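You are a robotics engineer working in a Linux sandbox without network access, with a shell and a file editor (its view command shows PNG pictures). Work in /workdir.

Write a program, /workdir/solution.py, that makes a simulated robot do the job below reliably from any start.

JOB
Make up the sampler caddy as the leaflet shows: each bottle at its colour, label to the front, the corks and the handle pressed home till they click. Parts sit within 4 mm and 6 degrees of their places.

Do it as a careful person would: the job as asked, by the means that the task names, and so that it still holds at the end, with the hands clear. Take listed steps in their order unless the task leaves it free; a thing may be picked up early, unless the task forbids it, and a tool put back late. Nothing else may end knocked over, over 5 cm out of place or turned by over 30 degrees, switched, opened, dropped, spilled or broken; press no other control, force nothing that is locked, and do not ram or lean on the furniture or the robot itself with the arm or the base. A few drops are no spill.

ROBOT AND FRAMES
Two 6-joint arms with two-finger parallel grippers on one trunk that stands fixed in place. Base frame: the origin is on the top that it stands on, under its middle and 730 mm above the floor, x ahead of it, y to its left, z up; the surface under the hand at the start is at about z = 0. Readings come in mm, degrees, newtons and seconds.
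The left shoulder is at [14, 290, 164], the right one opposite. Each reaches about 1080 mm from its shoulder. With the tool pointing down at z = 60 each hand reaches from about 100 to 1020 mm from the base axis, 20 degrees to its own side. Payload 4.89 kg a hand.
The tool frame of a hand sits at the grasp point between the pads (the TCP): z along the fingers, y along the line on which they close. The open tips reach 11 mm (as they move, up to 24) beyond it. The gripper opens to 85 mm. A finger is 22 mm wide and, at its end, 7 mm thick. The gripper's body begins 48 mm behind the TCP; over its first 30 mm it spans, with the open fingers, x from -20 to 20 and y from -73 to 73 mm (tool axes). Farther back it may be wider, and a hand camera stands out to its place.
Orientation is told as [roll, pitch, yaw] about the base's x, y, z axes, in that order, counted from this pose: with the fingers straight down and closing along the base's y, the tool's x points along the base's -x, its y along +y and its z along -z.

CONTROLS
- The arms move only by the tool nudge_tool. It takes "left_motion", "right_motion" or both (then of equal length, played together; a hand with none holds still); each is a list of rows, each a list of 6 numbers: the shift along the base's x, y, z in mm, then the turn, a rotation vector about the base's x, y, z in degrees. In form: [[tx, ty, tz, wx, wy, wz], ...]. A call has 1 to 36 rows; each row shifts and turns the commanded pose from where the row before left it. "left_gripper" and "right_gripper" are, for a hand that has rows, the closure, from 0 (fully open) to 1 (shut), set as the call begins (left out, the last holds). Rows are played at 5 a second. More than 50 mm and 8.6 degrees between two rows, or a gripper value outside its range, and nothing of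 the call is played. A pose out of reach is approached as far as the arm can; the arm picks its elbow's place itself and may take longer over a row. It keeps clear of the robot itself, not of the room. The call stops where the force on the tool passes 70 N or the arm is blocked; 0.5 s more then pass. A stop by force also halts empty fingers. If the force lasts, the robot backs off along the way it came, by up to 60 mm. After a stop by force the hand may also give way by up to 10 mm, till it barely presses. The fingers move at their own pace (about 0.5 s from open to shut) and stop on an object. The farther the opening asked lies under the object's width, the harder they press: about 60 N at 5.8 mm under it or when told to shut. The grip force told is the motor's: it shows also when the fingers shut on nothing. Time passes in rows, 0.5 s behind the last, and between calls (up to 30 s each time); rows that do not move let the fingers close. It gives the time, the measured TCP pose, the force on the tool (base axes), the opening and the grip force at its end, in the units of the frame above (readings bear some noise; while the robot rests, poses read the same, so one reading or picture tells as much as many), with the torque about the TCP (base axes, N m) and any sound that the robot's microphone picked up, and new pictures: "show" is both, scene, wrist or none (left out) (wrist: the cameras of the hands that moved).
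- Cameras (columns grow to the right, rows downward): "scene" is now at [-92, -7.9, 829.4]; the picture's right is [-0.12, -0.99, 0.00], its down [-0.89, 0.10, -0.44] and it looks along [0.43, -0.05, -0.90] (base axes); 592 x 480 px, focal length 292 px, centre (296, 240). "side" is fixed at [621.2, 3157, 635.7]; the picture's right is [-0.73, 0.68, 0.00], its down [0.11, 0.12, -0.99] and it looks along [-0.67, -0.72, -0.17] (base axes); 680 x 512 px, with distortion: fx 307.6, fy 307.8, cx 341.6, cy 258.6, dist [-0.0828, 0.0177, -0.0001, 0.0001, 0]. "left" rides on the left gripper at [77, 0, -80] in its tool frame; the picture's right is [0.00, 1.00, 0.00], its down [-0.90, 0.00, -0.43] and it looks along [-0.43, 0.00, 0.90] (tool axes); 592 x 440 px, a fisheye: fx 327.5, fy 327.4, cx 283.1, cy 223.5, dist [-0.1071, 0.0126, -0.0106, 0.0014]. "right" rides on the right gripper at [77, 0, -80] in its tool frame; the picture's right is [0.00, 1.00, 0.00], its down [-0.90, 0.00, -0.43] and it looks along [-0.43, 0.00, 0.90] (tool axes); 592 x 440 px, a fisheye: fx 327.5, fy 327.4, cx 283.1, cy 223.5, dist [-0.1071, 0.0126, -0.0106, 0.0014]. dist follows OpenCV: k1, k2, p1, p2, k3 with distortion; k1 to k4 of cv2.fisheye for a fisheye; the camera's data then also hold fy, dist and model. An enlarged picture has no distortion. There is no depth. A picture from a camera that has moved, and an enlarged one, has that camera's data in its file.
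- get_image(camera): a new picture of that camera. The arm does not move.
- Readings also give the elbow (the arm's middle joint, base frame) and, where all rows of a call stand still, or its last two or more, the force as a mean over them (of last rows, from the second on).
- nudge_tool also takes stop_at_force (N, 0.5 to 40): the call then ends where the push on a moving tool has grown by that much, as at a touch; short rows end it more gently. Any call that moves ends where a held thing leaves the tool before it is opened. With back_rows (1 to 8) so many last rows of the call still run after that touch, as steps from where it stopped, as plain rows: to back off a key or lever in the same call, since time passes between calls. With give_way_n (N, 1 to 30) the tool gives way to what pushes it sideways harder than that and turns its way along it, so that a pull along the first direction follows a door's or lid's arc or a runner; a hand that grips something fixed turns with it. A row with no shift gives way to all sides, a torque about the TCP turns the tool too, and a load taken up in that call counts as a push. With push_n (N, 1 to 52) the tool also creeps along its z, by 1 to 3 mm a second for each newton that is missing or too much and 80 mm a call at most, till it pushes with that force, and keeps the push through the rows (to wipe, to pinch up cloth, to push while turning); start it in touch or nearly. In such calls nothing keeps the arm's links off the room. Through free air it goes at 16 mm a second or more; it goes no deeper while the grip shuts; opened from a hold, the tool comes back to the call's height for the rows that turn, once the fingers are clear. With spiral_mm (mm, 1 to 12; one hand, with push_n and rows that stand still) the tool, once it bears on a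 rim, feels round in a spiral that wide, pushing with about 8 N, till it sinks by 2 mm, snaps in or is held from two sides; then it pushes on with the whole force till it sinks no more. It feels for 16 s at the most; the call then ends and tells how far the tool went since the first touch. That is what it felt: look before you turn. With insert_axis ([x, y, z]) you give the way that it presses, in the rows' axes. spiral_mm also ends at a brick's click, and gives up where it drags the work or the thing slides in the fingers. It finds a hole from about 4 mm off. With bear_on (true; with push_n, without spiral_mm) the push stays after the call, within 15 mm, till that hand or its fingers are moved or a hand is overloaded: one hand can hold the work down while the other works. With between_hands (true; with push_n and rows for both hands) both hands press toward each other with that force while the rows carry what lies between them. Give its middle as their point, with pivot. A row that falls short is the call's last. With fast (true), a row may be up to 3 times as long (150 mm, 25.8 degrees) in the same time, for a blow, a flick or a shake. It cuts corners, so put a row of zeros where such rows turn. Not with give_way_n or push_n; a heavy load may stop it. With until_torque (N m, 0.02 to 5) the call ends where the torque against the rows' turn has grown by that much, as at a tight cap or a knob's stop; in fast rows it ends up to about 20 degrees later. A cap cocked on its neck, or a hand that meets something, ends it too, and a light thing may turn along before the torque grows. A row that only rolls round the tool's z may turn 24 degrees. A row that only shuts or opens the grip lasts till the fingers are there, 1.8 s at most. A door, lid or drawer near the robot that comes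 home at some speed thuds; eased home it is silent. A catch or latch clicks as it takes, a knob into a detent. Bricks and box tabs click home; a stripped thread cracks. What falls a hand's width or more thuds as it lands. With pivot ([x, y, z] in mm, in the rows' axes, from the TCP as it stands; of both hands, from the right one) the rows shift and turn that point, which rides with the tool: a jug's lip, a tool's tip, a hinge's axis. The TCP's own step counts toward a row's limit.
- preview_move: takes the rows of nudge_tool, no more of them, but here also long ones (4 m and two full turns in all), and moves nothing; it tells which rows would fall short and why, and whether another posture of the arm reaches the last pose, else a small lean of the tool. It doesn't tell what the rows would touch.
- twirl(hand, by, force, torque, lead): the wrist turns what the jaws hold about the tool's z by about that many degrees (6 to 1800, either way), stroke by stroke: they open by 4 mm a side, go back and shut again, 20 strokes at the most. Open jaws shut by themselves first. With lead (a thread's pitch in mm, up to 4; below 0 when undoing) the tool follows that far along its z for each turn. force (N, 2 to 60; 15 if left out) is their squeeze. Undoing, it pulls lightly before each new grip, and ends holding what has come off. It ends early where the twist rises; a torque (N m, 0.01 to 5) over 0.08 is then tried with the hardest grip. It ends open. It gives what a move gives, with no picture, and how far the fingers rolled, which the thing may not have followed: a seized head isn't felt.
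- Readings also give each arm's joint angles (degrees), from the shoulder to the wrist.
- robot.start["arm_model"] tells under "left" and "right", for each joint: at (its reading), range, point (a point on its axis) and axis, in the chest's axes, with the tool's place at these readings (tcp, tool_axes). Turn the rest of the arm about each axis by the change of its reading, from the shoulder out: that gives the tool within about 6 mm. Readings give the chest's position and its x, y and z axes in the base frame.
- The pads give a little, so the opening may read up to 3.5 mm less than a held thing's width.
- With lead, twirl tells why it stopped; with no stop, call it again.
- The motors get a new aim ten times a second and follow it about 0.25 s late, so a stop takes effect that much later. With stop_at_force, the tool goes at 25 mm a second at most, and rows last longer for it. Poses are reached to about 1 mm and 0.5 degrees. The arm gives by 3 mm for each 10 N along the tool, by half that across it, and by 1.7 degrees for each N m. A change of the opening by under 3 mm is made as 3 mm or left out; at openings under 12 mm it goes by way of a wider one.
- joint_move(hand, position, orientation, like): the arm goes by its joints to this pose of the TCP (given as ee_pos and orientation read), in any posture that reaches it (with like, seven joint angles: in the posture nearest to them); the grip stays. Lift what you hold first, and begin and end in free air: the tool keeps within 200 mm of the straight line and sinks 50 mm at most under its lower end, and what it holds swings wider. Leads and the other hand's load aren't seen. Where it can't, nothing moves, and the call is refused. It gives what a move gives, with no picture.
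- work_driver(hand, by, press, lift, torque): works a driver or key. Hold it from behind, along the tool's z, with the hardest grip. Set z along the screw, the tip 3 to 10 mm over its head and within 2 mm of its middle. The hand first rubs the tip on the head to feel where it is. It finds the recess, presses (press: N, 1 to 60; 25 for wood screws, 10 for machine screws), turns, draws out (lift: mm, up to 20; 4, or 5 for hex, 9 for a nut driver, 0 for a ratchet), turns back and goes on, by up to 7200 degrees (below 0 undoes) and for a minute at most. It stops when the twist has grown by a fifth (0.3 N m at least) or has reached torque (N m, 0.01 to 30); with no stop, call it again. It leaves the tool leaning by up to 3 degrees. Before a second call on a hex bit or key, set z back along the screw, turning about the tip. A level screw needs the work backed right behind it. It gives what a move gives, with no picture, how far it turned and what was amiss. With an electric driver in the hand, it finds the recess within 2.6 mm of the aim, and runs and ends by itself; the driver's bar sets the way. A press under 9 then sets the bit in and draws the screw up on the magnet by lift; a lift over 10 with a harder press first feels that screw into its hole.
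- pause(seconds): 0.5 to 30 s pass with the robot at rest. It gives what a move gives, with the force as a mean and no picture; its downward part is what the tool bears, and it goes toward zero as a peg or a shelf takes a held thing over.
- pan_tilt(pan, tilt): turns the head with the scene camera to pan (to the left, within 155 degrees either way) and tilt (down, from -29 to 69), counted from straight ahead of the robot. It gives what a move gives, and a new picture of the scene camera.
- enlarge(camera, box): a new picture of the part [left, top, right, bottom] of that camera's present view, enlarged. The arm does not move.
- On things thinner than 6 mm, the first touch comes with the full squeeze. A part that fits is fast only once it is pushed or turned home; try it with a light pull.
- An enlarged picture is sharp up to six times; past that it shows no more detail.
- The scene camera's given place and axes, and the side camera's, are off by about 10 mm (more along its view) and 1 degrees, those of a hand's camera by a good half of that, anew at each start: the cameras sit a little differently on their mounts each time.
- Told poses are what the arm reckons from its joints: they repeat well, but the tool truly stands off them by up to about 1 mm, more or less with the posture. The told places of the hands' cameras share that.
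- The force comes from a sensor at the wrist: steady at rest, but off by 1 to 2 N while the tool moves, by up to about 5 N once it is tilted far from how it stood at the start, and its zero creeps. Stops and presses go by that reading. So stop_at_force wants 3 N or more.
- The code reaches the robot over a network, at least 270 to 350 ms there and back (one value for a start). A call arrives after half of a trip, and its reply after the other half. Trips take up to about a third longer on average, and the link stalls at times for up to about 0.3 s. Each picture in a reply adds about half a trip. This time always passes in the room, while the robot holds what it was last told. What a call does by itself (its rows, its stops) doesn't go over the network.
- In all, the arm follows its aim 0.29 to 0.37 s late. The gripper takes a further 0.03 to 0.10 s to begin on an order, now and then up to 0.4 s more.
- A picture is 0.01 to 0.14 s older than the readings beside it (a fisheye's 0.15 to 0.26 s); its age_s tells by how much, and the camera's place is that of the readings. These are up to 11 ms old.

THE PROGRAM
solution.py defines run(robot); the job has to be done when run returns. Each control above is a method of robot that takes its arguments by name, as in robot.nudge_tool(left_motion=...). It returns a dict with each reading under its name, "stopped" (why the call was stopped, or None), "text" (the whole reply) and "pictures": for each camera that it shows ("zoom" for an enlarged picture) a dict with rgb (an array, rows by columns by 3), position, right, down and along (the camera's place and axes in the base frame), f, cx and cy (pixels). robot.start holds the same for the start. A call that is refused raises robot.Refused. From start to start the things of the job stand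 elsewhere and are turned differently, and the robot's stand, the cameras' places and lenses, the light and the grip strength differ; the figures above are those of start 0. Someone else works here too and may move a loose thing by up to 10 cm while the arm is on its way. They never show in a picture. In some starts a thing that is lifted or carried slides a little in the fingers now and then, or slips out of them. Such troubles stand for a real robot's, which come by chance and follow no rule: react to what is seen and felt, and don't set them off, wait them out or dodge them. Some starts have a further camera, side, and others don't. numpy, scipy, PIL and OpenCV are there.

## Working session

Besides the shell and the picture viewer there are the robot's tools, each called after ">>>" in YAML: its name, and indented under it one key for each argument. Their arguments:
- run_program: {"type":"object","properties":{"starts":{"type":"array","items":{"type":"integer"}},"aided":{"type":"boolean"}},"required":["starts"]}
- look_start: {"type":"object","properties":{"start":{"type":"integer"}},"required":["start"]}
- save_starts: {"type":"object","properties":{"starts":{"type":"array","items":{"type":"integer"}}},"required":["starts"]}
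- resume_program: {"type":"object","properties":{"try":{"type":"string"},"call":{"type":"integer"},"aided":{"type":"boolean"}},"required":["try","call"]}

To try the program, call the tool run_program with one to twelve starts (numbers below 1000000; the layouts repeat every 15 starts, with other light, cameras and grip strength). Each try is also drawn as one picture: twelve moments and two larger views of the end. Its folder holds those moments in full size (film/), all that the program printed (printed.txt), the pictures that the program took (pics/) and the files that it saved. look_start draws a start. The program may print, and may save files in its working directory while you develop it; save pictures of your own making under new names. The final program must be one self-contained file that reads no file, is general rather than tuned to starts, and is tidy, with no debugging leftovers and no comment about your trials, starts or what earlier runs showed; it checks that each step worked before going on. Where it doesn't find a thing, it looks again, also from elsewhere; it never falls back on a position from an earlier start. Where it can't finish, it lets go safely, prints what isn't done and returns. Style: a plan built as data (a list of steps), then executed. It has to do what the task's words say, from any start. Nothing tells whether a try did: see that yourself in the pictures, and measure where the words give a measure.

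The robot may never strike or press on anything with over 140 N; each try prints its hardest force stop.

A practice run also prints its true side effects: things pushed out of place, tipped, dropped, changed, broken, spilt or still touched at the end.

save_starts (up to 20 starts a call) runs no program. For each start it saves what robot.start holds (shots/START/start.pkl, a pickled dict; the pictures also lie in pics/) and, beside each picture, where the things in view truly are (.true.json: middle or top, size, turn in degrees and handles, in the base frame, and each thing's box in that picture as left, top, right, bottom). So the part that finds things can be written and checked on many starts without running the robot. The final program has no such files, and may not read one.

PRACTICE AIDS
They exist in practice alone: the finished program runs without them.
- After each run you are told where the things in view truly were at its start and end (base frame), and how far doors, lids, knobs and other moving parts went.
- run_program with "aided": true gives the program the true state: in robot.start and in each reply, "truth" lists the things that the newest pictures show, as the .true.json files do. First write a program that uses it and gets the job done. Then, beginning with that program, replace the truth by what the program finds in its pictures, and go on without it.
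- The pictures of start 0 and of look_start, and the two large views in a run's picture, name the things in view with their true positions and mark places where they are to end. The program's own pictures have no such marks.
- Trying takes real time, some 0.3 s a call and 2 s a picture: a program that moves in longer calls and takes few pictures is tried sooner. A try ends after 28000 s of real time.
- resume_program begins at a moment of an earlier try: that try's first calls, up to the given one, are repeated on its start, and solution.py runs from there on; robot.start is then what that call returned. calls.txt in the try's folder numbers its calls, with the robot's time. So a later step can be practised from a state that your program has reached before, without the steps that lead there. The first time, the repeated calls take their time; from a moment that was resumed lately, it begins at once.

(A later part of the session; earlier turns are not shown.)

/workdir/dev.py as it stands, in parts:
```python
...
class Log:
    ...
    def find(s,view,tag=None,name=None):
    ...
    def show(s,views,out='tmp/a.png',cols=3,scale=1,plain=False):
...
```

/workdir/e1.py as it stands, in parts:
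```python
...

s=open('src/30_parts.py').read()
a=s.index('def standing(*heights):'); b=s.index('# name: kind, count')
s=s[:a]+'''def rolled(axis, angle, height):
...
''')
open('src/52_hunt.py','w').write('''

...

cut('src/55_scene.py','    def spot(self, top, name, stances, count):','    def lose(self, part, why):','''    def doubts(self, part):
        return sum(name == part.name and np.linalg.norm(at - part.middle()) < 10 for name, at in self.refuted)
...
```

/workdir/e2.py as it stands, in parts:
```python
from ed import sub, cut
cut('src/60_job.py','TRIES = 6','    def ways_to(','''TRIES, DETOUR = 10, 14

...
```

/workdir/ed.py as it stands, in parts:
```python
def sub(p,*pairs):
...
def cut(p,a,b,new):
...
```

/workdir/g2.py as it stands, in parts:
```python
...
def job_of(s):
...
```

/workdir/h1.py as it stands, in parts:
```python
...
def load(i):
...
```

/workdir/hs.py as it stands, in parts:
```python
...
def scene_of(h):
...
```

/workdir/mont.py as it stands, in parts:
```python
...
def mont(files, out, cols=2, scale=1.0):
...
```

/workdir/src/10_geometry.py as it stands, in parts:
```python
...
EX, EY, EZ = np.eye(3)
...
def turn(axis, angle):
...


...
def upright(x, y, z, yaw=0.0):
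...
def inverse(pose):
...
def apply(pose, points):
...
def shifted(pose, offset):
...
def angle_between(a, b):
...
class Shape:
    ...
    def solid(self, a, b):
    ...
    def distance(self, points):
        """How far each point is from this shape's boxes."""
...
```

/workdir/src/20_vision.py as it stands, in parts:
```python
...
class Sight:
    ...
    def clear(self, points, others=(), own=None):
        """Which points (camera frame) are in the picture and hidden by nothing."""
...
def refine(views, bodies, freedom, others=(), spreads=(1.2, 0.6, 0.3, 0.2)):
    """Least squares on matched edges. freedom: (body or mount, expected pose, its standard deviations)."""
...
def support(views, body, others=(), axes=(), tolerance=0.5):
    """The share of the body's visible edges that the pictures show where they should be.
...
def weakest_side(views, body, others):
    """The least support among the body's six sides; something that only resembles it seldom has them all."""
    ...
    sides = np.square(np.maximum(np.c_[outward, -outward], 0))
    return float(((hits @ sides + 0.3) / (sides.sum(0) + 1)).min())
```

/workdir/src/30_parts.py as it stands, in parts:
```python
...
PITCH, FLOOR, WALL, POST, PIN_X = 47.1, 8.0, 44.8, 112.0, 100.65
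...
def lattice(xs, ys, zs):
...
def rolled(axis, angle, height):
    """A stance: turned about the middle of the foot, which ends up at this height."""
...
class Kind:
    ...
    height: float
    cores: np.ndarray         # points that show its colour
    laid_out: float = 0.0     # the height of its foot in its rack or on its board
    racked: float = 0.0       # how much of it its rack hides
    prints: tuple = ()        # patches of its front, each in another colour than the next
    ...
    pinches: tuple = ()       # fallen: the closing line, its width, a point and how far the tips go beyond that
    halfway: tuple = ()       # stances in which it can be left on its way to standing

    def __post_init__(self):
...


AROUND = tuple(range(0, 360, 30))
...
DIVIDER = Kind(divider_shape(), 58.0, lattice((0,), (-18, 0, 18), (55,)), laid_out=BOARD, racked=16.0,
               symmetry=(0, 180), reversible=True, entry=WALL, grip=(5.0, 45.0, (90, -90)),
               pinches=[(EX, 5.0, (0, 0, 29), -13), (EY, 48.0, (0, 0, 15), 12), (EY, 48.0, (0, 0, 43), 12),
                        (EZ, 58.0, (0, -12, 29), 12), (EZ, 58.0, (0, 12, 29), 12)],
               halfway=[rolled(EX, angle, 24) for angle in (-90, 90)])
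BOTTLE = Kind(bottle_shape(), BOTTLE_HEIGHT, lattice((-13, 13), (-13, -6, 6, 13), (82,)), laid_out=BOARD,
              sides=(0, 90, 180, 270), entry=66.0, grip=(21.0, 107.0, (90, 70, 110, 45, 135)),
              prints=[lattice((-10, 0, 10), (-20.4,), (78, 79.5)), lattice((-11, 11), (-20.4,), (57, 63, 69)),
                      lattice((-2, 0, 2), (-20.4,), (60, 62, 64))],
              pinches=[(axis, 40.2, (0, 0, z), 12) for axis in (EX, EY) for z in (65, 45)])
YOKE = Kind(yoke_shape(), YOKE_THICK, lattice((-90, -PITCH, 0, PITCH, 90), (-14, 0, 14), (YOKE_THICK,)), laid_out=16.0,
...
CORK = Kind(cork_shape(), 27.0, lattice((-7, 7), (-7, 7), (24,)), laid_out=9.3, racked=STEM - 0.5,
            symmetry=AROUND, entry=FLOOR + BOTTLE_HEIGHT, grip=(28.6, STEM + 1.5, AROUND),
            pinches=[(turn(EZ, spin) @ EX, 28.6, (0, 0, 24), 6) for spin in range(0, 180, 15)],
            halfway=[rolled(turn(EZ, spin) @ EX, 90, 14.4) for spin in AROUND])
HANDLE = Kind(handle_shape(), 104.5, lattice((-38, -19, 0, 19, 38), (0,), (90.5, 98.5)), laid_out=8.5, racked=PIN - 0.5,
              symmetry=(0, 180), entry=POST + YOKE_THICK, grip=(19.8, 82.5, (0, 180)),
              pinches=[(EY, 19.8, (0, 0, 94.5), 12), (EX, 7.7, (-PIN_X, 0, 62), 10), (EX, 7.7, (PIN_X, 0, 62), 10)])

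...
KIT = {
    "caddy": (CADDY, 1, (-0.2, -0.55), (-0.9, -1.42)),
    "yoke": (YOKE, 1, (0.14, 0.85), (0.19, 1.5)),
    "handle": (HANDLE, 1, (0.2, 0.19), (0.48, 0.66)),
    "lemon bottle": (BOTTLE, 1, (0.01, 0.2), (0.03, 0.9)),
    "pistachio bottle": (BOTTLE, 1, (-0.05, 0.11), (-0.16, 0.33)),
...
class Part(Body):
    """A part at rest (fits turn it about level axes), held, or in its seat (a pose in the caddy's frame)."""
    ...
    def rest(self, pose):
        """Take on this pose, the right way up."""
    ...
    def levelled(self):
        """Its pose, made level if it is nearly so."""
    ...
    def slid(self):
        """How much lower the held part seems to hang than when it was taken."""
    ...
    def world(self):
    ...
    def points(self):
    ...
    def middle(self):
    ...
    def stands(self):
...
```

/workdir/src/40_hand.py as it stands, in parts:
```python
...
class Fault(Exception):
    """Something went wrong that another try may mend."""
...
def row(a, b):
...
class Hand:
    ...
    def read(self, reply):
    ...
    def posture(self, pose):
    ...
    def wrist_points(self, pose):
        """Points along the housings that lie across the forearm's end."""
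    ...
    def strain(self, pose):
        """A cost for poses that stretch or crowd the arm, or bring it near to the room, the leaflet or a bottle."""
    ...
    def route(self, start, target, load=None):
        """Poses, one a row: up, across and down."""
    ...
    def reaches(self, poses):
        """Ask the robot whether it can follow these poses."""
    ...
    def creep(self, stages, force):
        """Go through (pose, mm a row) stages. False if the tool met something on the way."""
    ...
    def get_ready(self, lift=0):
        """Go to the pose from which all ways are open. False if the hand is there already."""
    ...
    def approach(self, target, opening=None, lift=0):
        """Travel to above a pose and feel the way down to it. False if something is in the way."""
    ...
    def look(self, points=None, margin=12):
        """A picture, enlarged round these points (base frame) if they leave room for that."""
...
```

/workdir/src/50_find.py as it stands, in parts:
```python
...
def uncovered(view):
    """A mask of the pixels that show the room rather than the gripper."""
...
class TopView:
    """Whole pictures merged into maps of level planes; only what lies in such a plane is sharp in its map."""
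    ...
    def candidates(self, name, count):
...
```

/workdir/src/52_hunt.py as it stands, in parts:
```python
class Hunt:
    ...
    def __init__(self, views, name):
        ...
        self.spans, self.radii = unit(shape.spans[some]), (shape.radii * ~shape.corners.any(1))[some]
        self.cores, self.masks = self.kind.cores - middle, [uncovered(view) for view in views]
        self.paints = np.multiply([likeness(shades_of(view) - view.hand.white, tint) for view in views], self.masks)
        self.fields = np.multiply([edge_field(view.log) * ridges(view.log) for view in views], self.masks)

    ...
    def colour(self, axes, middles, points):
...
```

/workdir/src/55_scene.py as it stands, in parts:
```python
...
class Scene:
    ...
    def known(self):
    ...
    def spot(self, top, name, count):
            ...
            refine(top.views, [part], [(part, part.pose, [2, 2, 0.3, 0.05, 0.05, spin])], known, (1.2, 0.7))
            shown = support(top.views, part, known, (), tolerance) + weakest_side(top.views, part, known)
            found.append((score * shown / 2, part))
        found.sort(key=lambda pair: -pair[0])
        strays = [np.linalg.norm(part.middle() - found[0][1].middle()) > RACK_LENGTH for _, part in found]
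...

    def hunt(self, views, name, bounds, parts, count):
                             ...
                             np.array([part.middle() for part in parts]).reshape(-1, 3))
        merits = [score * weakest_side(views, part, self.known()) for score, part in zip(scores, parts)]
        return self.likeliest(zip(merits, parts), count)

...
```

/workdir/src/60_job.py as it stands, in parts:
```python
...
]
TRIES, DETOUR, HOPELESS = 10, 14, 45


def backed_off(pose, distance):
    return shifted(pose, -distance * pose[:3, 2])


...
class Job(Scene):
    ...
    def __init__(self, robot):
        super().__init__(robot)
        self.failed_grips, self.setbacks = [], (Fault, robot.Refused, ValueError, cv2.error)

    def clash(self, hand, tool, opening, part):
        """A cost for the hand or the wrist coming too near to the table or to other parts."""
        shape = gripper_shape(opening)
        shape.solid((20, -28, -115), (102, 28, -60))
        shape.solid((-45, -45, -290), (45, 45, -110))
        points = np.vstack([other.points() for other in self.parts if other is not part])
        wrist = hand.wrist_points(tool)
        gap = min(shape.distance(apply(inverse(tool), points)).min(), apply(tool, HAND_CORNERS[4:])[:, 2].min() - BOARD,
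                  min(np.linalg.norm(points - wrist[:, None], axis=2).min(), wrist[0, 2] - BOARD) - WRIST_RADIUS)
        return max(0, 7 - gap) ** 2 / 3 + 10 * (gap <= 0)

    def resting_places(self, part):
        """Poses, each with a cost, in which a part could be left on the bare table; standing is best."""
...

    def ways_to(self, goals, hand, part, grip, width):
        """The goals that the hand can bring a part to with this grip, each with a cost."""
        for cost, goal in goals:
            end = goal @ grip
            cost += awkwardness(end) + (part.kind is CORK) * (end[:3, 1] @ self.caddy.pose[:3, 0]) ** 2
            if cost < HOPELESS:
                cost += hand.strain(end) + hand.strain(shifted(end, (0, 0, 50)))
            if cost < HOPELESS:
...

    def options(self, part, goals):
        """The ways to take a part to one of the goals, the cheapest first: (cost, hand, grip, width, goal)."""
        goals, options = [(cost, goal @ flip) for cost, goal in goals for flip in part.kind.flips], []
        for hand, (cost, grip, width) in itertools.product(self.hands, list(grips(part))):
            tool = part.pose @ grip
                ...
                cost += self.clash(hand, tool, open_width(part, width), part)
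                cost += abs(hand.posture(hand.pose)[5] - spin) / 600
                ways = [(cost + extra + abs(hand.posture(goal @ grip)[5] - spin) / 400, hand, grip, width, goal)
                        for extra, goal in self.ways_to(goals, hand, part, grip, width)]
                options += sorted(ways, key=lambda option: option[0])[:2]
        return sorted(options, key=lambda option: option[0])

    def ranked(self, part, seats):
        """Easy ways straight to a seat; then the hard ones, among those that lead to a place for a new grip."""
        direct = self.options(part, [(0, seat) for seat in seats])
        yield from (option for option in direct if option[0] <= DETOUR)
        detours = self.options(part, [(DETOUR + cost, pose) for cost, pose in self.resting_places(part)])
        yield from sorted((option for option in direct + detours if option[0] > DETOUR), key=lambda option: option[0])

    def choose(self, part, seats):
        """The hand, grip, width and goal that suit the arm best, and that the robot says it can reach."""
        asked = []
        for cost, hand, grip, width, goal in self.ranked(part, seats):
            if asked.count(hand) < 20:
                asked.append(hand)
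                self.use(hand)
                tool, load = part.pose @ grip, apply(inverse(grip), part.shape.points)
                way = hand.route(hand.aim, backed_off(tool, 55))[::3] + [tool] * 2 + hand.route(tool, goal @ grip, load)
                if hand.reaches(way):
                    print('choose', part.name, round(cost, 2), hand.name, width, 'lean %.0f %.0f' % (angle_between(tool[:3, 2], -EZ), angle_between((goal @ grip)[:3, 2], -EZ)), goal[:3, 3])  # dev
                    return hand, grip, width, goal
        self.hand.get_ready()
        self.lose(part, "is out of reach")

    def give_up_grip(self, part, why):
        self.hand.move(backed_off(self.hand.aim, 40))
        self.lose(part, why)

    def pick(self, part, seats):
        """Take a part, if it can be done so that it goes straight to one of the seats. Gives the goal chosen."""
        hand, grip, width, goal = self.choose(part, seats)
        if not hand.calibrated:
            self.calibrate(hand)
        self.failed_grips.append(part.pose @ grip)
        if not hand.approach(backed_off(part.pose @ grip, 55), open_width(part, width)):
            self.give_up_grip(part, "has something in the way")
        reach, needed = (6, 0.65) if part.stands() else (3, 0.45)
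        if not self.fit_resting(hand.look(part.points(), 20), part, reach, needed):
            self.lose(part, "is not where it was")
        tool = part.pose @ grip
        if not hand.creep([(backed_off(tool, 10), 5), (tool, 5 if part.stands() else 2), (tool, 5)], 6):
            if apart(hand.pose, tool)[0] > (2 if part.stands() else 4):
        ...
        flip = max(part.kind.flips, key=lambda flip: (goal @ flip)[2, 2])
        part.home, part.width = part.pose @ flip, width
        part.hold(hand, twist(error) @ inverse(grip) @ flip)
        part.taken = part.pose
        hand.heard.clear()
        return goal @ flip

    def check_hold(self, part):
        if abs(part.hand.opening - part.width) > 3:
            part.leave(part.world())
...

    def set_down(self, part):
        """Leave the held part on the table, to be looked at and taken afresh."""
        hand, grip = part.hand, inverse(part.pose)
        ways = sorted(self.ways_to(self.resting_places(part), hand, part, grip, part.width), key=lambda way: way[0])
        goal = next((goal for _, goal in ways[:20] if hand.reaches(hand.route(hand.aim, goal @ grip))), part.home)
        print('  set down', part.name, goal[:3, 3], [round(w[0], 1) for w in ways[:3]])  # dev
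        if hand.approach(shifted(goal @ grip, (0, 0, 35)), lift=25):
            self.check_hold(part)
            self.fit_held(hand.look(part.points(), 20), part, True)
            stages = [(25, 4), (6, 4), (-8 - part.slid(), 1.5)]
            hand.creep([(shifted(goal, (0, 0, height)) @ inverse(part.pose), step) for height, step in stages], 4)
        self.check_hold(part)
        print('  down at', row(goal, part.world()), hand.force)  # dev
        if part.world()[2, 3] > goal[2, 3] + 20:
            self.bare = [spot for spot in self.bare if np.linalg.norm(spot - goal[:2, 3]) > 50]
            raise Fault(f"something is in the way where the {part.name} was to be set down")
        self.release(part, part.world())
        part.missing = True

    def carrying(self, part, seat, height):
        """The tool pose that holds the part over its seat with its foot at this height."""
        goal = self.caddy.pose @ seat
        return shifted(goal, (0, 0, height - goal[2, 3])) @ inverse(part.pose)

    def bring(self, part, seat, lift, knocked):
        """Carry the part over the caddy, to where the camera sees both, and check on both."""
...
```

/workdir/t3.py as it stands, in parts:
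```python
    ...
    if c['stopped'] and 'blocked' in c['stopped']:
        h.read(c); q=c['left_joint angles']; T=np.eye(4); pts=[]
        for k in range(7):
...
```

```bash
cd /workdir && cat > p3.py <<'E'
from hs import *
import builtins, time
H=pickle.load(open('tmp/hunts.pkl','rb')); P=builtins.print; builtins.print=lambda *a:None
MODE=sys.argv[1]
def trial(k):
    h=H[k]; j,views=scene_of(h); near=h['near']; bounds=(near-210,near+210); name=h['name']
    hunt, spin = Hunt(views, name), 120 / KIT[name][0].lever
    if MODE=='b': hunt.cores=lattice((-10,10),(-10,10),(16,34,75))[[0,2,5,8,11,1,3,4,6,7,9,10]]-BOTTLE.middle
    if MODE=='c': hunt.cores=lattice((-10,10),(-10,10),(16,34))-BOTTLE.middle
    parts=[Part(name, pose) for pose in hunt.candidates(*bounds, 24)]
    for part in parts:
        refine(views, [part], [(part, part.levelled(), [2] * 3 + [spin] * 3)], j.known(), (2, 1.2, 0.7, 0.4)); part.rest(part.pose)
    A,M=np.array([part.pose[:3, :3] for part in parts]),np.array([part.middle() for part in parts])
    sc=hunt.scores(A,M); col=hunt.colour(A,M,hunt.cores)[0]
    e=np.array([min(np.linalg.norm(p.middle()-t['centre']) for t in h['true']) for p in parts])
    w=np.array([weakest_side(views,p,j.known()) for p in parts]); s=np.array([support(views,p,j.known(),(),1) for p in parts])
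    m=sc*(w+s)/2; d=lambda i:'e%3.0f sc%.2f col%.2f w%.2f s%.2f m%.3f'%(e[i],sc[i],col[i],w[i],s[i],m[i])
    return '%3d %s TRUE %s  || FALSE %s'%(k,name[:5],d(e.argmin()),d((m*(e>15)).argmax()))
if __name__=='__main__':
    from multiprocessing import Pool
    cv2.setNumThreads(1)
    with Pool(2) as p:
        for r in p.imap(trial,[int(a) for a in sys.argv[2:]]): P(r)
E
export OMP_NUM_THREADS=1 OPENBLAS_NUM_THREADS=1; for m in a b c; do echo $m; python3 p3.py $m 13 34 57 67 130 131 143 145 157 158; done
```

```text
a
 13 lemon TRUE e  2 sc0.28 col0.88 w0.22 s0.51 m0.104  || FALSE e 39 sc0.24 col0.60 w0.04 s0.45 m0.058
 34 lemon TRUE e  1 sc0.29 col0.87 w0.11 s0.52 m0.090  || FALSE e 42 sc0.29 col0.69 w0.03 s0.46 m0.071
 57 lemon TRUE e  0 sc0.28 col0.91 w0.19 s0.49 m0.098  || FALSE e 41 sc0.21 col0.79 w0.03 s0.40 m0.044
 67 lemon TRUE e  1 sc0.31 col0.72 w0.39 s0.64 m0.161  || FALSE e 44 sc0.22 col0.58 w0.02 s0.45 m0.051
130 melon TRUE e  1 sc0.22 col0.37 w0.18 s0.48 m0.072  || FALSE e 45 sc0.26 col0.70 w0.04 s0.39 m0.056
131 melon TRUE e  2 sc0.15 col0.40 w0.18 s0.35 m0.040  || FALSE e 45 sc0.21 col0.63 w0.06 s0.38 m0.047
143 lemon TRUE e  1 sc0.35 col0.86 w0.50 s0.71 m0.212  || FALSE e 28 sc0.22 col0.73 w0.21 s0.37 m0.063
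145 lemon TRUE e  1 sc0.29 col0.78 w0.25 s0.58 m0.119  || FALSE e 39 sc0.26 col0.95 w0.03 s0.42 m0.060
157 lemon TRUE e  1 sc0.19 col0.48 w0.10 s0.41 m0.050  || FALSE e160 sc0.18 col0.51 w0.19 s0.27 m0.042
158 lemon TRUE e  8 sc0.13 col0.52 w0.12 s0.29 m0.026  || FALSE e268 sc0.15 col0.65 w0.19 s0.29 m0.036
b
 13 lemon TRUE e  2 sc0.26 col0.78 w0.26 s0.55 m0.106  || FALSE e 42 sc0.27 col0.84 w0.04 s0.43 m0.064
 34 lemon TRUE e  1 sc0.29 col0.85 w0.11 s0.51 m0.090  || FALSE e 42 sc0.29 col0.87 w0.03 s0.45 m0.071
 57 lemon TRUE e  0 sc0.28 col0.85 w0.20 s0.49 m0.097  || FALSE e 37 sc0.17 col0.70 w0.20 s0.31 m0.044
 67 lemon TRUE e  1 sc0.26 col0.68 w0.39 s0.64 m0.132  || FALSE e 42 sc0.23 col0.72 w0.02 s0.47 m0.058
130 melon TRUE e  2 sc0.16 col0.35 w0.18 s0.48 m0.051  || FALSE e 39 sc0.20 col0.40 w0.05 s0.42 m0.048
131 melon TRUE e  6 sc0.16 col0.40 w0.12 s0.37 m0.041  || FALSE e 43 sc0.18 col0.41 w0.06 s0.34 m0.035
143 lemon TRUE e  1 sc0.34 col0.88 w0.50 s0.71 m0.207  || FALSE e 21 sc0.20 col0.87 w0.22 s0.40 m0.062
145 lemon TRUE e  1 sc0.26 col0.87 w0.25 s0.58 m0.109  || FALSE e 40 sc0.26 col0.85 w0.03 s0.42 m0.059
157 lemon TRUE e  1 sc0.19 col0.58 w0.09 s0.45 m0.052  || FALSE e139 sc0.15 col0.52 w0.21 s0.30 m0.039
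158 lemon TRUE e  1 sc0.20 col0.59 w0.09 s0.44 m0.054  || FALSE e238 sc0.14 col0.56 w0.16 s0.36 m0.037
c
 13 lemon TRUE e  1 sc0.28 col0.79 w0.25 s0.52 m0.110  || FALSE e 42 sc0.29 col0.88 w0.04 s0.43 m0.069
 34 lemon TRUE e  1 sc0.29 col0.85 w0.11 s0.51 m0.091  || FALSE e 48 sc0.30 col0.87 w0.05 s0.43 m0.072
 57 lemon TRUE e  2 sc0.27 col0.88 w0.18 s0.47 m0.089  || FALSE e 35 sc0.17 col0.65 w0.17 s0.34 m0.043
 67 lemon TRUE e  1 sc0.29 col0.62 w0.40 s0.65 m0.150  || FALSE e136 sc0.16 col0.24 w0.32 s0.68 m0.081
130 melon TRUE e 26 sc0.12 col0.54 w0.15 s0.32 m0.027  || FALSE e 39 sc0.22 col0.44 w0.05 s0.42 m0.052
131 melon TRUE e  4 sc0.18 col0.46 w0.25 s0.43 m0.062  || FALSE e 57 sc0.15 col0.50 w0.18 s0.30 m0.035
143 lemon TRUE e  1 sc0.35 col0.88 w0.50 s0.71 m0.208  || FALSE e 44 sc0.25 col0.89 w0.03 s0.47 m0.063
145 lemon TRUE e  1 sc0.26 col0.91 w0.25 s0.57 m0.107  || FALSE e 39 sc0.26 col0.79 w0.04 s0.44 m0.062
157 lemon TRUE e  1 sc0.21 col0.67 w0.11 s0.42 m0.055  || FALSE e 97 sc0.15 col0.33 w0.10 s0.52 m0.045
158 lemon TRUE e  1 sc0.23 col0.66 w0.08 s0.41 m0.056  || FALSE e136 sc0.15 col0.49 w0.24 s0.32 m0.043
```

```bash
cd /workdir && cat > p4.py <<'E'
from hs import *
import builtins, time
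H=pickle.load(open('tmp/hunts.pkl','rb')); P=builtins.print; builtins.print=lambda *a:None
def trial(k):
    h=H[k]; j,views=scene_of(h); near=h['near']; bounds=(near-210,near+210); name=h['name']
    if name=='caddy': return None
    hunt, spin = Hunt(views, name), 120 / KIT[name][0].lever
    if 'bottle' in name: hunt.cores=np.vstack([hunt.cores,lattice((-10,10),(-10,10),(16,34))-BOTTLE.middle])
    st=j.spot(TopView(views,*bounds),name,3)
    parts=st[1:]+[Part(name, pose) for pose in hunt.candidates(*bounds, 24)]
    for part in parts:
        refine(views, [part], [(part, part.levelled(), [2] * 3 + [spin] * 3)], j.known(), (2, 1.2, 0.7, 0.4)); part.rest(part.pose)
    parts=st[:1]+parts
    A,M=np.array([part.pose[:3, :3] for part in parts]),np.array([part.middle() for part in parts])
    sc=hunt.scores(A,M); col=hunt.colour(A,M,hunt.cores)[0]
    e=np.array([min(np.linalg.norm(p.middle()-t['centre']) for t in h['true']) for p in parts])
    w=np.array([weakest_side(views,p,j.known()) for p in parts]); s=np.array([support(views,p,j.known(),(),1) for p in parts])
    return dict(k=k,first=len(st[:1]),poses=[p.pose for p in parts],sc=sc,col=col,e=e,w=w,s=s)
if __name__=='__main__':
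    from multiprocessing import Pool
    cv2.setNumThreads(1)
    with Pool(2) as p: pickle.dump(p.map(trial,range(len(H)),1),open('tmp/hunt_feats.pkl','wb'))
E
export OMP_NUM_THREADS=1 OPENBLAS_NUM_THREADS=1; nohup python3 p4.py > tmp/p4.log 2>&1 &
cd /workdir && cat > p1.py <<'E'
from dev import *
L=Log('024_start148'); L.show([24,30,33],'tmp/a.png',3,0.8,plain=True)
for c in L.log['calls']:
    if 270<c['clock']<330: print(c['clock'],c['left_ee_pos'],c['left_orientation'],c['left_wrist_force'],c['left_width'],(c['stopped'] or '')[:50],c.get('heard'))
E
python3 p1.py
```

```text
297.7 [373.8, -191.7, 216.2] [1.3, 45.5, -171.4] [1.7, -0.4, 0.0] 19.2  None
299.3 [373.9, -192.0, 196.3] [1.3, 45.5, -171.4] [1.0, -0.6, -0.3] 19.2  None
304.7 [373.8, -191.8, 95.7] [1.3, 45.5, -171.4] [0.7, -0.5, 0.4] 19.2  None
309.2 [412.4, -187.2, 57.1] [1.3, 45.5, -171.4] [1.1, -0.7, 0.1] 19.2  None
310.6 [412.4, -187.2, 57.1] [1.3, 45.5, -171.4] [1.2, -0.3, 0.6] 4.8  None
311.8 [412.4, -187.2, 57.1] [1.3, 45.5, -171.4] [1.0, -0.4, 0.7] 4.8  None
319.2 [262.5, 91.9, 223.9] [0.0, -44.8, -149.6] [-1.0, 0.6, 0.4] 4.8  None
325.8 [262.0, 91.8, 88.6] [-0.1, -44.9, -150.1] [0.3, 0.2, 1.0] 4.8  None
```

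View /workdir/tmp/a.png

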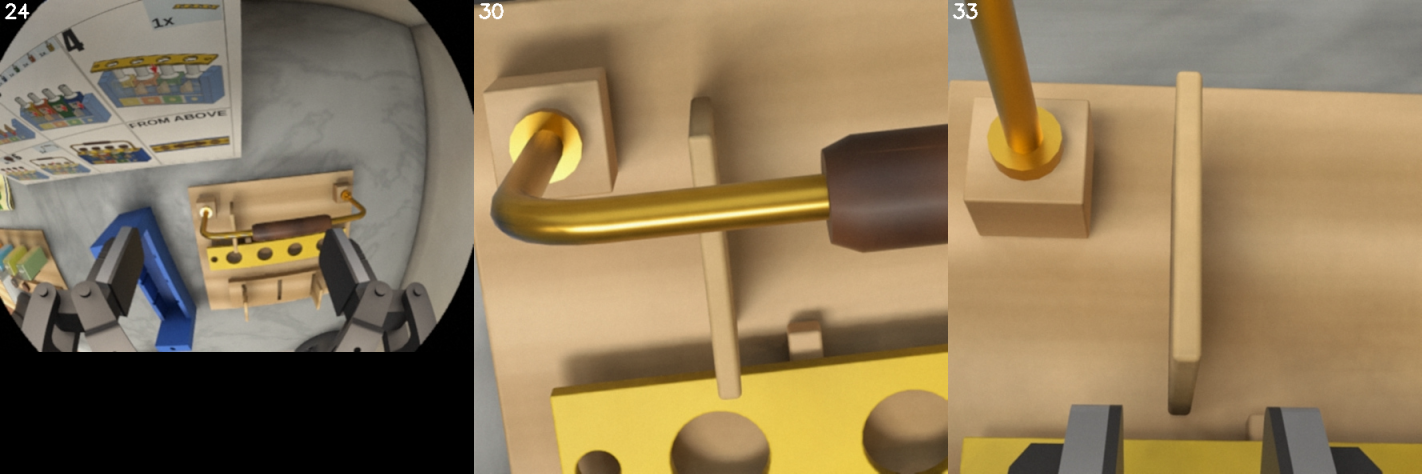

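```bash
cd /workdir && cat > p1.py <<'E'
from dev import *
from g2 import job_of
L=Log('024_start137'); j=job_of(137%15); h=j.hands[0]
for c in L.log['calls']:
    if 2070<c['clock']<2077:
        print(c['clock'],c['left_ee_pos'],c['left_orientation'],c['left_wrist_force'],c['left_elbow'],c['left_joint angles'])
        h.read(c); print(h.posture(h.pose), h.wrist_points(h.pose).round().tolist())
f=L.fits[L.find(202)[0]]
for n,p,_ in f['others']: print(n,p[:3,3].round(), '%.0f'%np.linalg.norm(Part(n,p).points()-h.wrist_points(h.pose)[:,None],axis=2).min(), end='; ')
print(h.room)
mont(['runs/024_start137/film/10_2053s.png','runs/024_start137/film/11_2447s.png'],'tmp/a.png',2,1)
E
python3 p1.py
```

```text
2070.7 [216.9, 90.4, 84.4] [0.0, -45.0, -149.8] [0.1, 0.2, -0.9] [63.9, 411.1, 588.9] [18.5, 0.9, 0.0, 134.3, 101.9, 57.9, -141.1]
[ -18.53  366.48   84.4    33.41  -32.1  -141.14] [[328.0, 330.0, 311.0], [314.0, 288.0, 311.0], [300.0, 245.0, 311.0], [286.0, 203.0, 311.0]]
2074.6 [221.9, 89.4, 55.2] [1.3, -53.5, -150.9] [0.0, -0.4, -1.1] [129.0, 394.0, 582.8] [15.6, 9.9, 0.0, 133.6, 100.5, 54.4, -149.0]
[ -15.62  379.37   55.2    43.03  -35.57 -149.03] [[355.0, 338.0, 267.0], [343.0, 295.0, 267.0], [331.0, 251.0, 267.0], [319.0, 208.0, 267.0]]
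2076.1 [222.3, 89.4, 55.3] [1.3, -53.5, -150.9] [0.0, -0.2, -1.4] [129.0, 394.0, 582.8] [15.6, 9.9, 0.0, 133.5, 100.5, 54.5, -149.0]
[ -15.61  379.72   55.3    43.03  -35.55 -149.05] [[355.0, 338.0, 267.0], [343.0, 294.0, 267.0], [331.0, 251.0, 267.0], [319.0, 208.0, 267.0]]
divider [ 292. -129.    8.] 384; caddy [316. -88.  -0.] 246; yoke [ 312. -387.   16.] 544; handle [ 394. -395.    8.] 542; lemon bottle [380. 191.   8.] 136; pistachio bottle [401. 103.   8.] 176; aniseed bottle [386. 253.   8.] 133; melon bottle [368. 334.   8.] 125; cork [275. 184.   9.] 234; cork [265. 320.  10.] 241; cork [270. 252.  10.] 236; cork [281. 116.   9.] 247; divider [ 224. -437.    8.] 680; [[  1.     0.07   0.   310.21]
 [ -0.07   1.     0.   -19.07]
 [  0.     0.     1.     0.  ]
 [  0.     0.     0.     1.  ]]
```

View /workdir/tmp/a.png

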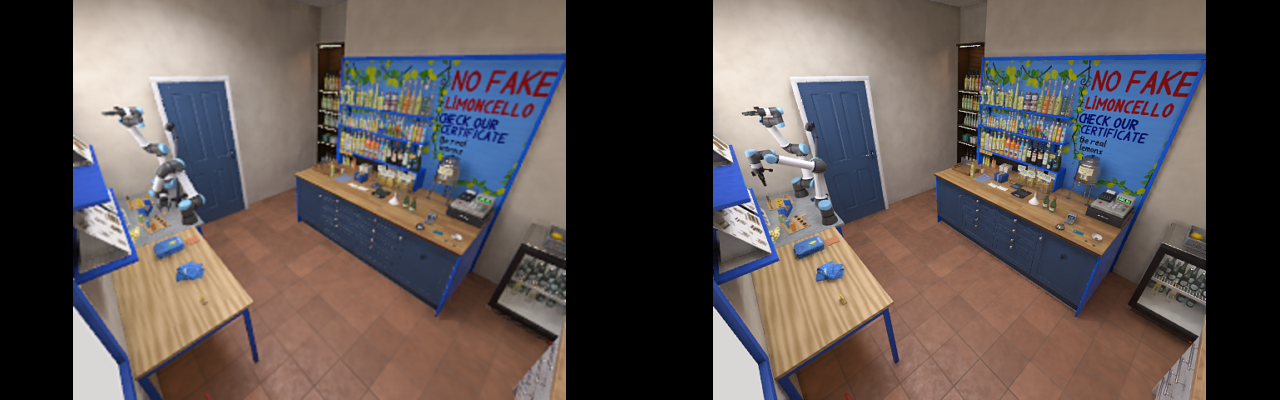

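```bash
cd /workdir && cat ed.py; cp -r src old/src_v8; sed -n '/^def gripper_shape/,/^class Sight/p' src/20_vision.py src/10_geometry.py | head -40; sed -n '/def distance/,/^$/p' src/10_geometry.py; sleep 420; cat tmp/p4.log; ls -la tmp/hunt_feats.pkl
```

```text
def sub(p,*pairs):
    p='/workdir/'+p; s=open(p).read()
    for a,b in pairs:
        assert s.count(a)==1,(p,a,s.count(a)); s=s.replace(a,b)
    open(p,'w').write(s)
def cut(p,a,b,new):
    p='/workdir/'+p; s=open(p).read(); i=s.index(a); j=s.index(b,i) if b else len(s); open(p,'w').write(s[:i]+new+s[j:])
def gripper_shape(opening):
    shape, tip = Shape(1), fingertip(opening)
    for side in (-1, 1):
        inner = side * opening / 2
        shape.solid((-11.5, inner, tip - 38), (11.5, inner + side * 8, tip))
        shape.solid((-9, inner + side * 7, tip - 45), (9, inner + side * 15, tip - 8))
        shape.solid((-18, inner + side * 2, -70), (18, inner + side * 31, tip - 34))
    shape.solid((-20, -40, -110), (20, 40, -48))
    return shape


class Lens:
    """Maps between pixels and the camera's frame, for the fisheye and for enlarged pictures."""

    def __init__(self, picture):
        self.size = np.array(picture["rgb"].shape[1::-1])
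        self.focal = np.array([picture["f"], picture.get("fy", picture["f"])])
        self.centre = np.array([picture["cx"], picture["cy"]])
        self.fisheye = picture["dist"] if picture.get("model") == "fisheye" else None

    def bend(self, angle):
        return angle * np.polyval(np.r_[self.fisheye[::-1], 1], angle ** 2)

    def pixels(self, points):
        if self.fisheye is None:
            return points[..., :2] / np.maximum(points[..., 2:], 1.0) * self.focal + self.centre
        radius = np.linalg.norm(points[..., :2], axis=-1, keepdims=True) + 1e-9
        angle = np.minimum(np.arctan2(radius, points[..., 2:]), 1.4)
        return points[..., :2] / radius * self.bend(angle) * self.focal + self.centre

    def inside(self, pixels, border=3):
        good = ((pixels > border) & (pixels < self.size - 1 - border)).all(-1)
        if self.fisheye is not None:
            good &= np.linalg.norm(pixels - self.centre, axis=-1) < 300
        return good


class Sight:
    def distance(self, points):
        """How far each point is from this shape's boxes."""
        gaps = [np.linalg.norm(np.maximum(0, np.maximum(low - points, points - high)), axis=1)
                for low, high in self.boxes]
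        return np.min(gaps, axis=0)
ls: cannot access 'tmp/hunt_feats.pkl': No such file or directory
```

```bash
cd /workdir && for i in $(seq 55); do [ -f tmp/hunt_feats.pkl ] && break; sleep 10; done; cat tmp/p4.log; cat > p5.py <<'E'
from hs import *
H=pickle.load(open('tmp/hunts.pkl','rb')); F=[f for f in pickle.load(open('tmp/hunt_feats.pkl','rb')) if f]
import collections
def rank(f,m,floor):
    h=H[f['k']]; parts=[Part(h['name'],p) for p in f['poses']]; known=[Part(n,p) for n,p in h['known'] if n==h['name']]
    if f['first'] and f['e'][0]<9: return 0
    ch=[]
    for i in np.argsort(-m):
        if i<f['first'] or m[i]<=floor: continue
        p=parts[i]
        if min([np.linalg.norm(p.middle()-t.middle())-(27 if p.sunk else 15) for t in known+ch],default=1)>0:
            ch.append(p)
            if f['e'][i]<12: return len(ch)
    return 9
for nm,fn,floor in (('w',lambda f:f['sc']*f['w'],.03),('w0',lambda f:f['sc']*f['w'],.0),('mix',lambda f:f['sc']*(f['w']+f['s'])/2,.03),('mix2',lambda f:f['sc']*(2*f['w']+f['s'])/3,.02),('s',lambda f:f['sc']*f['s'],.03)):
    C=collections.defaultdict(list)
    for f in F: C[H[f['k']]['name'].split()[-1]].append(min(rank(f,fn(f),floor),5))
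    print(nm,{k:np.bincount(v,minlength=6).tolist() for k,v in C.items()})
print([(f['k'],H[f['k']]['run'][:3]+H[f['k']]['run'][9:],H[f['k']]['name'][:3],'%.0f'%f['e'].min(),H[f['k']]['true'][0]['centre'],H[f['k']]['true'][0]['tilt']) for f in F if rank(f,f['sc']*(f['w']+f['s'])/2,.03)>3])
E
[ -f tmp/hunt_feats.pkl ] && python3 p5.py
```

```text
w {'divider': [19, 72, 5, 2, 0, 7], 'bottle': [11, 7, 0, 0, 0, 3], 'yoke': [7, 0, 0, 0, 0, 0], 'cork': [6, 3, 0, 0, 0, 1], 'handle': [6, 8, 0, 0, 0, 0]}
w0 {'divider': [19, 72, 5, 2, 0, 7], 'bottle': [11, 7, 0, 1, 0, 2], 'yoke': [7, 0, 0, 0, 0, 0], 'cork': [6, 3, 0, 0, 0, 1], 'handle': [6, 8, 0, 0, 0, 0]}
mix {'divider': [19, 77, 1, 1, 0, 7], 'bottle': [11, 10, 0, 0, 0, 0], 'yoke': [7, 0, 0, 0, 0, 0], 'cork': [6, 3, 0, 0, 0, 1], 'handle': [6, 7, 1, 0, 0, 0]}
mix2 {'divider': [19, 76, 3, 0, 0, 7], 'bottle': [11, 10, 0, 0, 0, 0], 'yoke': [7, 0, 0, 0, 0, 0], 'cork': [6, 3, 0, 0, 0, 1], 'handle': [6, 8, 0, 0, 0, 0]}
s {'divider': [19, 77, 1, 1, 0, 7], 'bottle': [11, 9, 1, 0, 0, 0], 'yoke': [7, 0, 0, 0, 0, 0], 'cork': [6, 3, 0, 0, 0, 1], 'handle': [6, 7, 0, 1, 0, 0]}
[(50, '01749', 'div', '17', [373.0, 21.0, 57.0], 57), (51, '01749', 'div', '15', [367.0, 38.0, 54.0], 44), (52, '01749', 'div', '17', [367.0, 38.0, 54.0], 44), (53, '01749', 'div', '2', [393.0, 42.0, 52.0], 39), (60, '01753', 'cor', '8', [353.0, -110.0, 143.0], 0), (73, '01884', 'div', '48', [310.0, -330.0, 37.0], 3), (74, '01884', 'div', '47', [310.0, -330.0, 37.0], 3), (156, '024148', 'div', '5', [310.0, -322.0, 47.0], 21)]
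```

```bash
cd /workdir && cat > e9.py <<'E'
from ed import *
sub('src/20_vision.py',
('''    return float(((hits @ sides + 0.3) / (sides.sum(0) + 1)).min())
''','''    return float(((hits @ sides + 0.3) / (sides.sum(0) + 1)).min())


def borne_out(views, body, others, tolerance=1.0):
    return (support(views, body, others, (), tolerance) + weakest_side(views, body, others)) / 2
'''))
sub('src/55_scene.py',
('''            shown = support(top.views, part, known, (), tolerance) + weakest_side(top.views, part, known)
            found.append((score * shown / 2, part))
''','''            found.append((score * borne_out(top.views, part, known, tolerance), part))
'''),
('merits = [score * weakest_side(views, part, self.known())','merits = [score * borne_out(views, part, self.known())'))
sub('src/52_hunt.py',
('''        self.cores, self.masks = self.kind.cores - middle, [uncovered(view) for view in views]
''','''        self.cores = np.vstack([self.kind.cores, *self.kind.low_cores]) - middle
        self.masks = [uncovered(view) for view in views]
'''))
sub('src/30_parts.py',
('''    cores: np.ndarray         # points that show its colour
''','''    cores: np.ndarray         # points that show its colour
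    low_cores: tuple = ()     # more of them, that show when it has fallen
'''),
('''    halfway: tuple = ()       # stances in which it can be left on its way to standing
''','''    halfway: tuple = ()       # sets of stances in which it can be left on its way to standing, the nearest first
'''),
('halfway=[rolled(EX, angle, 24) for angle in (-90, 90)])','halfway=[[rolled(axis, angle, height) for angle in (-90, 90)] for axis, height in ((EX, 24), (EY, 2.5))])'),
('''              sides=(0, 90, 180, 270), entry=66.0, grip=(21.0, 107.0, (90, 70, 110, 45, 135)),
''','''              low_cores=lattice((-10, 10), (-10, 10), (16, 34)), sides=(0, 90, 180, 270), entry=66.0,
              grip=(21.0, 107.0, (90, 70, 110, 45, 135)),
'''),
('''for axis in (EX, EY) for z in (65, 45)])''','''for axis in (EX, EY) for z in (65, 45)],
              halfway=[[rolled(axis, angle, 20.1) for axis in (EX, EY) for angle in (-90, 90)]])'''),
('halfway=[rolled(turn(EZ, spin) @ EX, 90, 14.4) for spin in AROUND])','halfway=[[rolled(turn(EZ, spin) @ EX, 90, 14.4) for spin in AROUND]])'),
('''(EX, 7.7, (PIN_X, 0, 62), 10)])''','''(EX, 7.7, (PIN_X, 0, 62), 10)],
              halfway=[[rolled(EX, angle, 9) for angle in (-90, 90)]])'''))
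sub('src/60_job.py',
('TRIES, DETOUR, HOPELESS = 10, 14, 45','TRIES, DETOURS, HOPELESS, TOUCHING = 12, (14, 24, 34), 45, 10'),
('''        shape.solid((-45, -45, -290), (45, 45, -110))
        points = np.vstack([other.points() for other in self.parts if other is not part])
        wrist = hand.wrist_points(tool)
''','''        shape.solid((-45, -45, -180), (45, 45, -110))
        shape.solid((-65, -65, -310), (65, 65, -180))
        points, wrist = self.points_beside(part), hand.wrist_points(tool)
'''),
('''        return max(0, 7 - gap) ** 2 / 3 + 10 * (gap <= 0)
''','''        if part.hand:
            gap = min(gap, part.shape.distance(apply(inverse(tool @ part.pose), points)).min())
        return max(0, 7 - gap) ** 2 / 3 + TOUCHING * (gap <= 0)
'''),
('''    def clash(self, hand, tool, opening, part):
        """A cost for the hand or the wrist coming too near to the table or to other parts."""
''','''    def points_beside(self, part):
        return np.vstack([other.points() for other in self.parts if other is not part])

    def clash(self, hand, tool, opening, part):
        """A cost for the hand, its load or the wrist coming too near to the table or to other parts."""
'''))
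cut('src/60_job.py','    def resting_places','    def ways_to','''    def resting_places(self, part, stances):
        """Poses in which a part could be left on the bare table in one of these stances."""
        if part.kind is HANDLE and stances[0][2, 2] == 1:
            return [part.home] if part.home[2, 2] > 0.9 else []
        stances = [shifted(stance, apply(stance, part.kind.middle) * (-1, -1, 0)) for stance in stances]
        others, bases = self.points_beside(part)[:, :2], np.array([hand.base[:2] for hand in self.hands])
        room = 40 + np.abs(apply(stances[0], part.shape.points)[:, :2]).max()
        spots = [spot for spot in self.bare if 95 < spot[0] < 400 and np.linalg.norm(bases - spot, axis=1).min() > 240
                 and np.linalg.norm(others - spot, axis=1).min() > room]
        spots.sort(key=lambda spot: np.linalg.norm(spot - (240, 80))
                   + sum(max(0, 100 - np.linalg.norm(spot - failed)) for failed in self.failed_spots))
        return [upright(*spot, 0, yaw) @ stance for spot in spots[:12:3] for yaw in AROUND for stance in stances]

    def detours(self, part):
        """Sets of places where a part could be left for a new grip, each set with a cost; standing is best."""
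        sets = [[np.eye(4)], *(() if part.stands() else part.kind.halfway)]
        return [(cost, self.resting_places(part, stances)) for cost, stances in zip(DETOURS, sets)]

''')
cut('src/60_job.py','    def ways_to','            if cost < HOPELESS:\n                cost += hand.strain(end)','''    def ways_to(self, goals, hand, part, grip, width):
        """The goals that the hand can bring a part to with this grip, each with a cost."""
        for goal in goals:
            end = goal @ grip
            cost = awkwardness(end) + (part.kind is CORK) * (end[:3, 1] @ self.caddy.pose[:3, 0]) ** 2
''')
sub('src/60_job.py',
('''    def options(self, part, goals):
        """The ways to take a part to one of the goals, the cheapest first: (cost, hand, grip, width, goal)."""
        goals, options = [(cost, goal @ flip) for cost, goal in goals for flip in part.kind.flips], []
''','''    def options(self, part, goals, surcharge):
        """The ways to take a part to one of the goals: (cost, hand, grip, width, goal)."""
        goals = [goal @ flip for goal in goals for flip in part.kind.flips]
'''),
('''                cost += abs(hand.posture(hand.pose)[5] - spin) / 600
''','''                cost += surcharge + abs(hand.posture(hand.pose)[5] - spin) / 600
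'''),
('''                options += sorted(ways, key=lambda option: option[0])[:2]
        return sorted(options, key=lambda option: option[0])
''','''                yield from cheapest_first(ways)[:2]
'''),
('''def backed_off(pose, distance):''','''def cheapest_first(options):
    return sorted(options, key=lambda option: option[0])


def backed_off(pose, distance):'''))
cut('src/60_job.py','    def ranked','    def give_up_grip','''    def ranked(self, part, seats):
        """Easy ways straight to a seat; then the hard ones, among those that lead to a place for a new grip."""
        tiers, waiting = [(0, seats)] + self.detours(part), []
        for (surcharge, goals), limit in zip(tiers, [cost for cost, _ in tiers[1:]] + [np.inf]):
            waiting, hands = cheapest_first([*waiting, *self.options(part, goals, surcharge)]), []
            while waiting and waiting[0][0] <= limit:
                option = waiting.pop(0)
                hands.append(option[1])
                if hands.count(option[1]) <= 20:
                    yield option

    def choose(self, part, seats):
        """The hand, grip, width and goal that suit the arm best, and that the robot says it can reach."""
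        def reached():
            there = hand.route(hand.aim, backed_off(tool, 55))[::3] + [tool] * 2
            return hand.reaches(there + hand.route(tool, goal @ grip, apply(inverse(grip), part.shape.points)))

        for cost, hand, grip, width, goal in self.ranked(part, seats):
            self.use(hand)
            tool = part.pose @ grip
            if reached() or hand.get_ready() and reached():
                print('choose', part.name, round(cost, 2), hand.name, width, 'lean %.0f %.0f' % (angle_between(tool[:3, 2], -EZ), angle_between((goal @ grip)[:3, 2], -EZ)), goal[:3, 3])  # dev
                return hand, grip, width, goal
        self.lose(part, "is out of reach")

    def draw_out(self, part):
        """If the held part would catch on another on its way up, draw it aside first."""
        def catching(shift):
            steps = [shift / 2 + 20 * EZ] + [shift + height * EZ for height in range(20, 140, 12)]
            return max(self.clash(hand, shifted(hand.aim, step), part.width, part) for step in steps)

        hand = part.hand
        if catching(np.zeros(3)) > TOUCHING:
            shifts = [np.zeros(3)] + [turn(EZ, yaw) @ EX * distance for distance in (25, 50, 75) for yaw in AROUND]
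            shift = min(shifts, key=lambda shift: catching(shift) + np.linalg.norm(shift) / 25)
            print('  DRAW OUT', shift, catching(shift))  # dev
            hand.creep([(shifted(hand.aim, step), 4) for step in (20 * EZ, shift + 20 * EZ)], 6)

''')
sub('src/60_job.py',
('''        part.home, part.width = part.pose @ flip, width
''','''        part.home, part.width, racked = part.pose @ flip, width, part.sunk
'''),
('''        hand.heard.clear()
        return goal @ flip
''','''        hand.heard.clear()
        if not racked:
            self.draw_out(part)
        return goal @ flip
'''),
('''        self.failed_grips, self.setbacks = [], (Fault, robot.Refused, ValueError, cv2.error)
''','''        self.failed_grips, self.failed_spots, self.setbacks = [], [], (Fault, robot.Refused, ValueError, cv2.error)
'''))
cut('src/60_job.py','    def set_down','    def carrying','''    def set_down(self, part):
        """Leave the held part on the table, to be looked at and taken afresh."""
        hand, grip = part.hand, inverse(part.pose)
        ways = [(surcharge + cost, goal) for surcharge, goals in self.detours(part)
                for cost, goal in cheapest_first(self.ways_to(goals, hand, part, grip, part.width))[:20]]
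        goals = (goal for _, goal in cheapest_first(ways) if hand.reaches(hand.route(hand.aim, goal @ grip)))
        goal = next(goals, part.home)
        print('  set down', part.name, goal[:3, 3], np.array([w[0] for w in ways[:3]]))  # dev
        if hand.approach(shifted(goal @ grip, (0, 0, 35)), lift=25):
            self.check_hold(part)
            self.fit_held(hand.look(part.points(), 20), part, True)
            if goal is part.home or self.clash(hand, goal @ inverse(part.pose), part.width, part) < 2 * TOUCHING:
                stages = [(25, 4), (6, 4), (-8 - part.slid(), 1.5)]
                hand.creep([(shifted(goal, (0, 0, height)) @ inverse(part.pose), step) for height, step in stages], 4)
        self.check_hold(part)
        print('  down at', row(goal, part.world()), hand.force)  # dev
        blocked = "blocked" in (hand.reply["stopped"] or "") or part.world()[2, 3] > goal[2, 3] + 20
        if blocked or part.kind is DIVIDER and np.linalg.norm(part.home[:2, 3] - goal[:2, 3]) < 80:
            self.failed_spots.append(goal[:2, 3])
        if blocked:
            raise Fault(f"something is in the way where the {part.name} was to be set down")
        self.release(part, part.world())
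        part.missing = True

''')
E
python3 e9.py && time python3 g2.py
```

```text
0 14 [301. -40.] -0 lim 90 div 0.3 div 0.1 div 0.7 lem 3.5 mel 0.6 pis 0.2 ani 3.5 yok 0.1 cor 0.1 cor 0.6 cor 0.1 cor 0.5 han 1.1
1 14 [318.  54.] 5 lim 90 div 0.4 div 0.2 div 0.4 lem 3.6 mel 0.9 pis 0.3 ani 4.2 yok 0.1 cor 0.5 cor 1.3 cor 0.2 cor 0.9 han 0.1
2 14 [310. -19.] -4 lim 90 div 0.4 div 0.2 div 0.5 lem 4.3 mel 1.4 pis 3.5 ani 4.3 yok 0.2 cor 0.1 cor 0.7 cor 0.2 cor 0.6 han 0.8
3 14 [284.  12.] 15 lim 47 div 0.4 div 0.2 div 0.5 lem 3.4 mel 1.7 pis 0.1 ani 4.2 yok 0.1 cor 0.6 cor 2.6 cor 0.1 cor 1.4 han 0.1
4 14 [315.  41.] -3 lim 90 div 0.5 div 0.3 div 0.5 lem 3.4 mel 0.3 pis 0.1 ani 3.5 yok 0.2 cor 0.6 cor 0.8 cor 0.2 cor 0.6 han 0.2
5 14 [310.  59.] -9 lim 90 div 0.5 div 0.2 div 0.5 lem 3.6 mel 0.5 pis 0.3 ani 3.7 yok 0.2 cor 0.5 cor 0.5 cor 0.3 cor 0.5 han 0.2
6 14 [204. -21.] 17 lim 9 div 0.3 div 0.1 div 0.4 lem 4.1 mel 7.7R pis 0.5 ani 6.0 yok 0.1 cor 0.5 cor 2.7 cor 0.0 cor 1.0 han 0.1
7 14 [243.   1.] 3 lim 90 div 0.6 div 0.3 div 0.5 lem 5.1 mel 1.4 pis 0.4 ani 4.5 yok 0.2 cor 0.7 cor 2.5 cor 0.2 cor 1.5 han 0.3
8 14 [215. -26.] 14 lim 13 div 0.4 div 0.2 div 0.5 lem 3.6 mel 2.9 pis 0.4 ani 6.4 yok 0.2 cor 0.5 cor 2.7 cor 0.0 cor 1.2 han 0.2
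9 14 [283.  22.] 13 lim 49 div 0.5 div 0.3 div 0.5 lem 3.6 mel 1.8 pis 0.3 ani 4.3 yok 0.2 cor 0.6 cor 2.8 cor 0.1 cor 1.5 han 0.2
10 14 [318. -15.] 7 lim 90 div 0.5 div 0.3 div 1.1 lem 3.5 mel 0.5 pis 0.2 ani 3.6 yok 0.3 cor 0.3 cor 1.1 cor 0.1 cor 0.7 han 0.9
11 14 [298.  66.] 8 lim 90 div 0.4 div 0.2 div 0.4 lem 4.2 mel 1.1 pis 0.5 ani 4.2 yok 0.1 cor 0.6 cor 2.2 cor 0.4 cor 1.4 han 0.1
12 14 [292.  92.] 11 lim 73 div 0.5 div 0.3 div 0.5 lem 3.8 mel 1.7 pis 0.8 ani 4.5 yok 0.2 cor 1.4 cor 2.8 cor 0.6 cor 2.3 han 0.2
13 14 [302.  87.] 10 lim 90 div 0.5 div 0.3 div 0.6 lem 3.5 mel 1.1 pis 0.4 ani 4.2 yok 0.3 cor 1.2 cor 2.8 cor 0.6 cor 1.9 han 0.3
14 14 [288.   6.] -1 lim 90 div 0.5 div 0.3 div 0.6 lem 3.5 mel 0.5 pis 0.1 ani 3.8 yok 0.3 cor 0.6 cor 1.4 cor 0.1 cor 0.8 han 0.3
real	1m30.515s
user	1m30.652s
sys	0m0.040s
```

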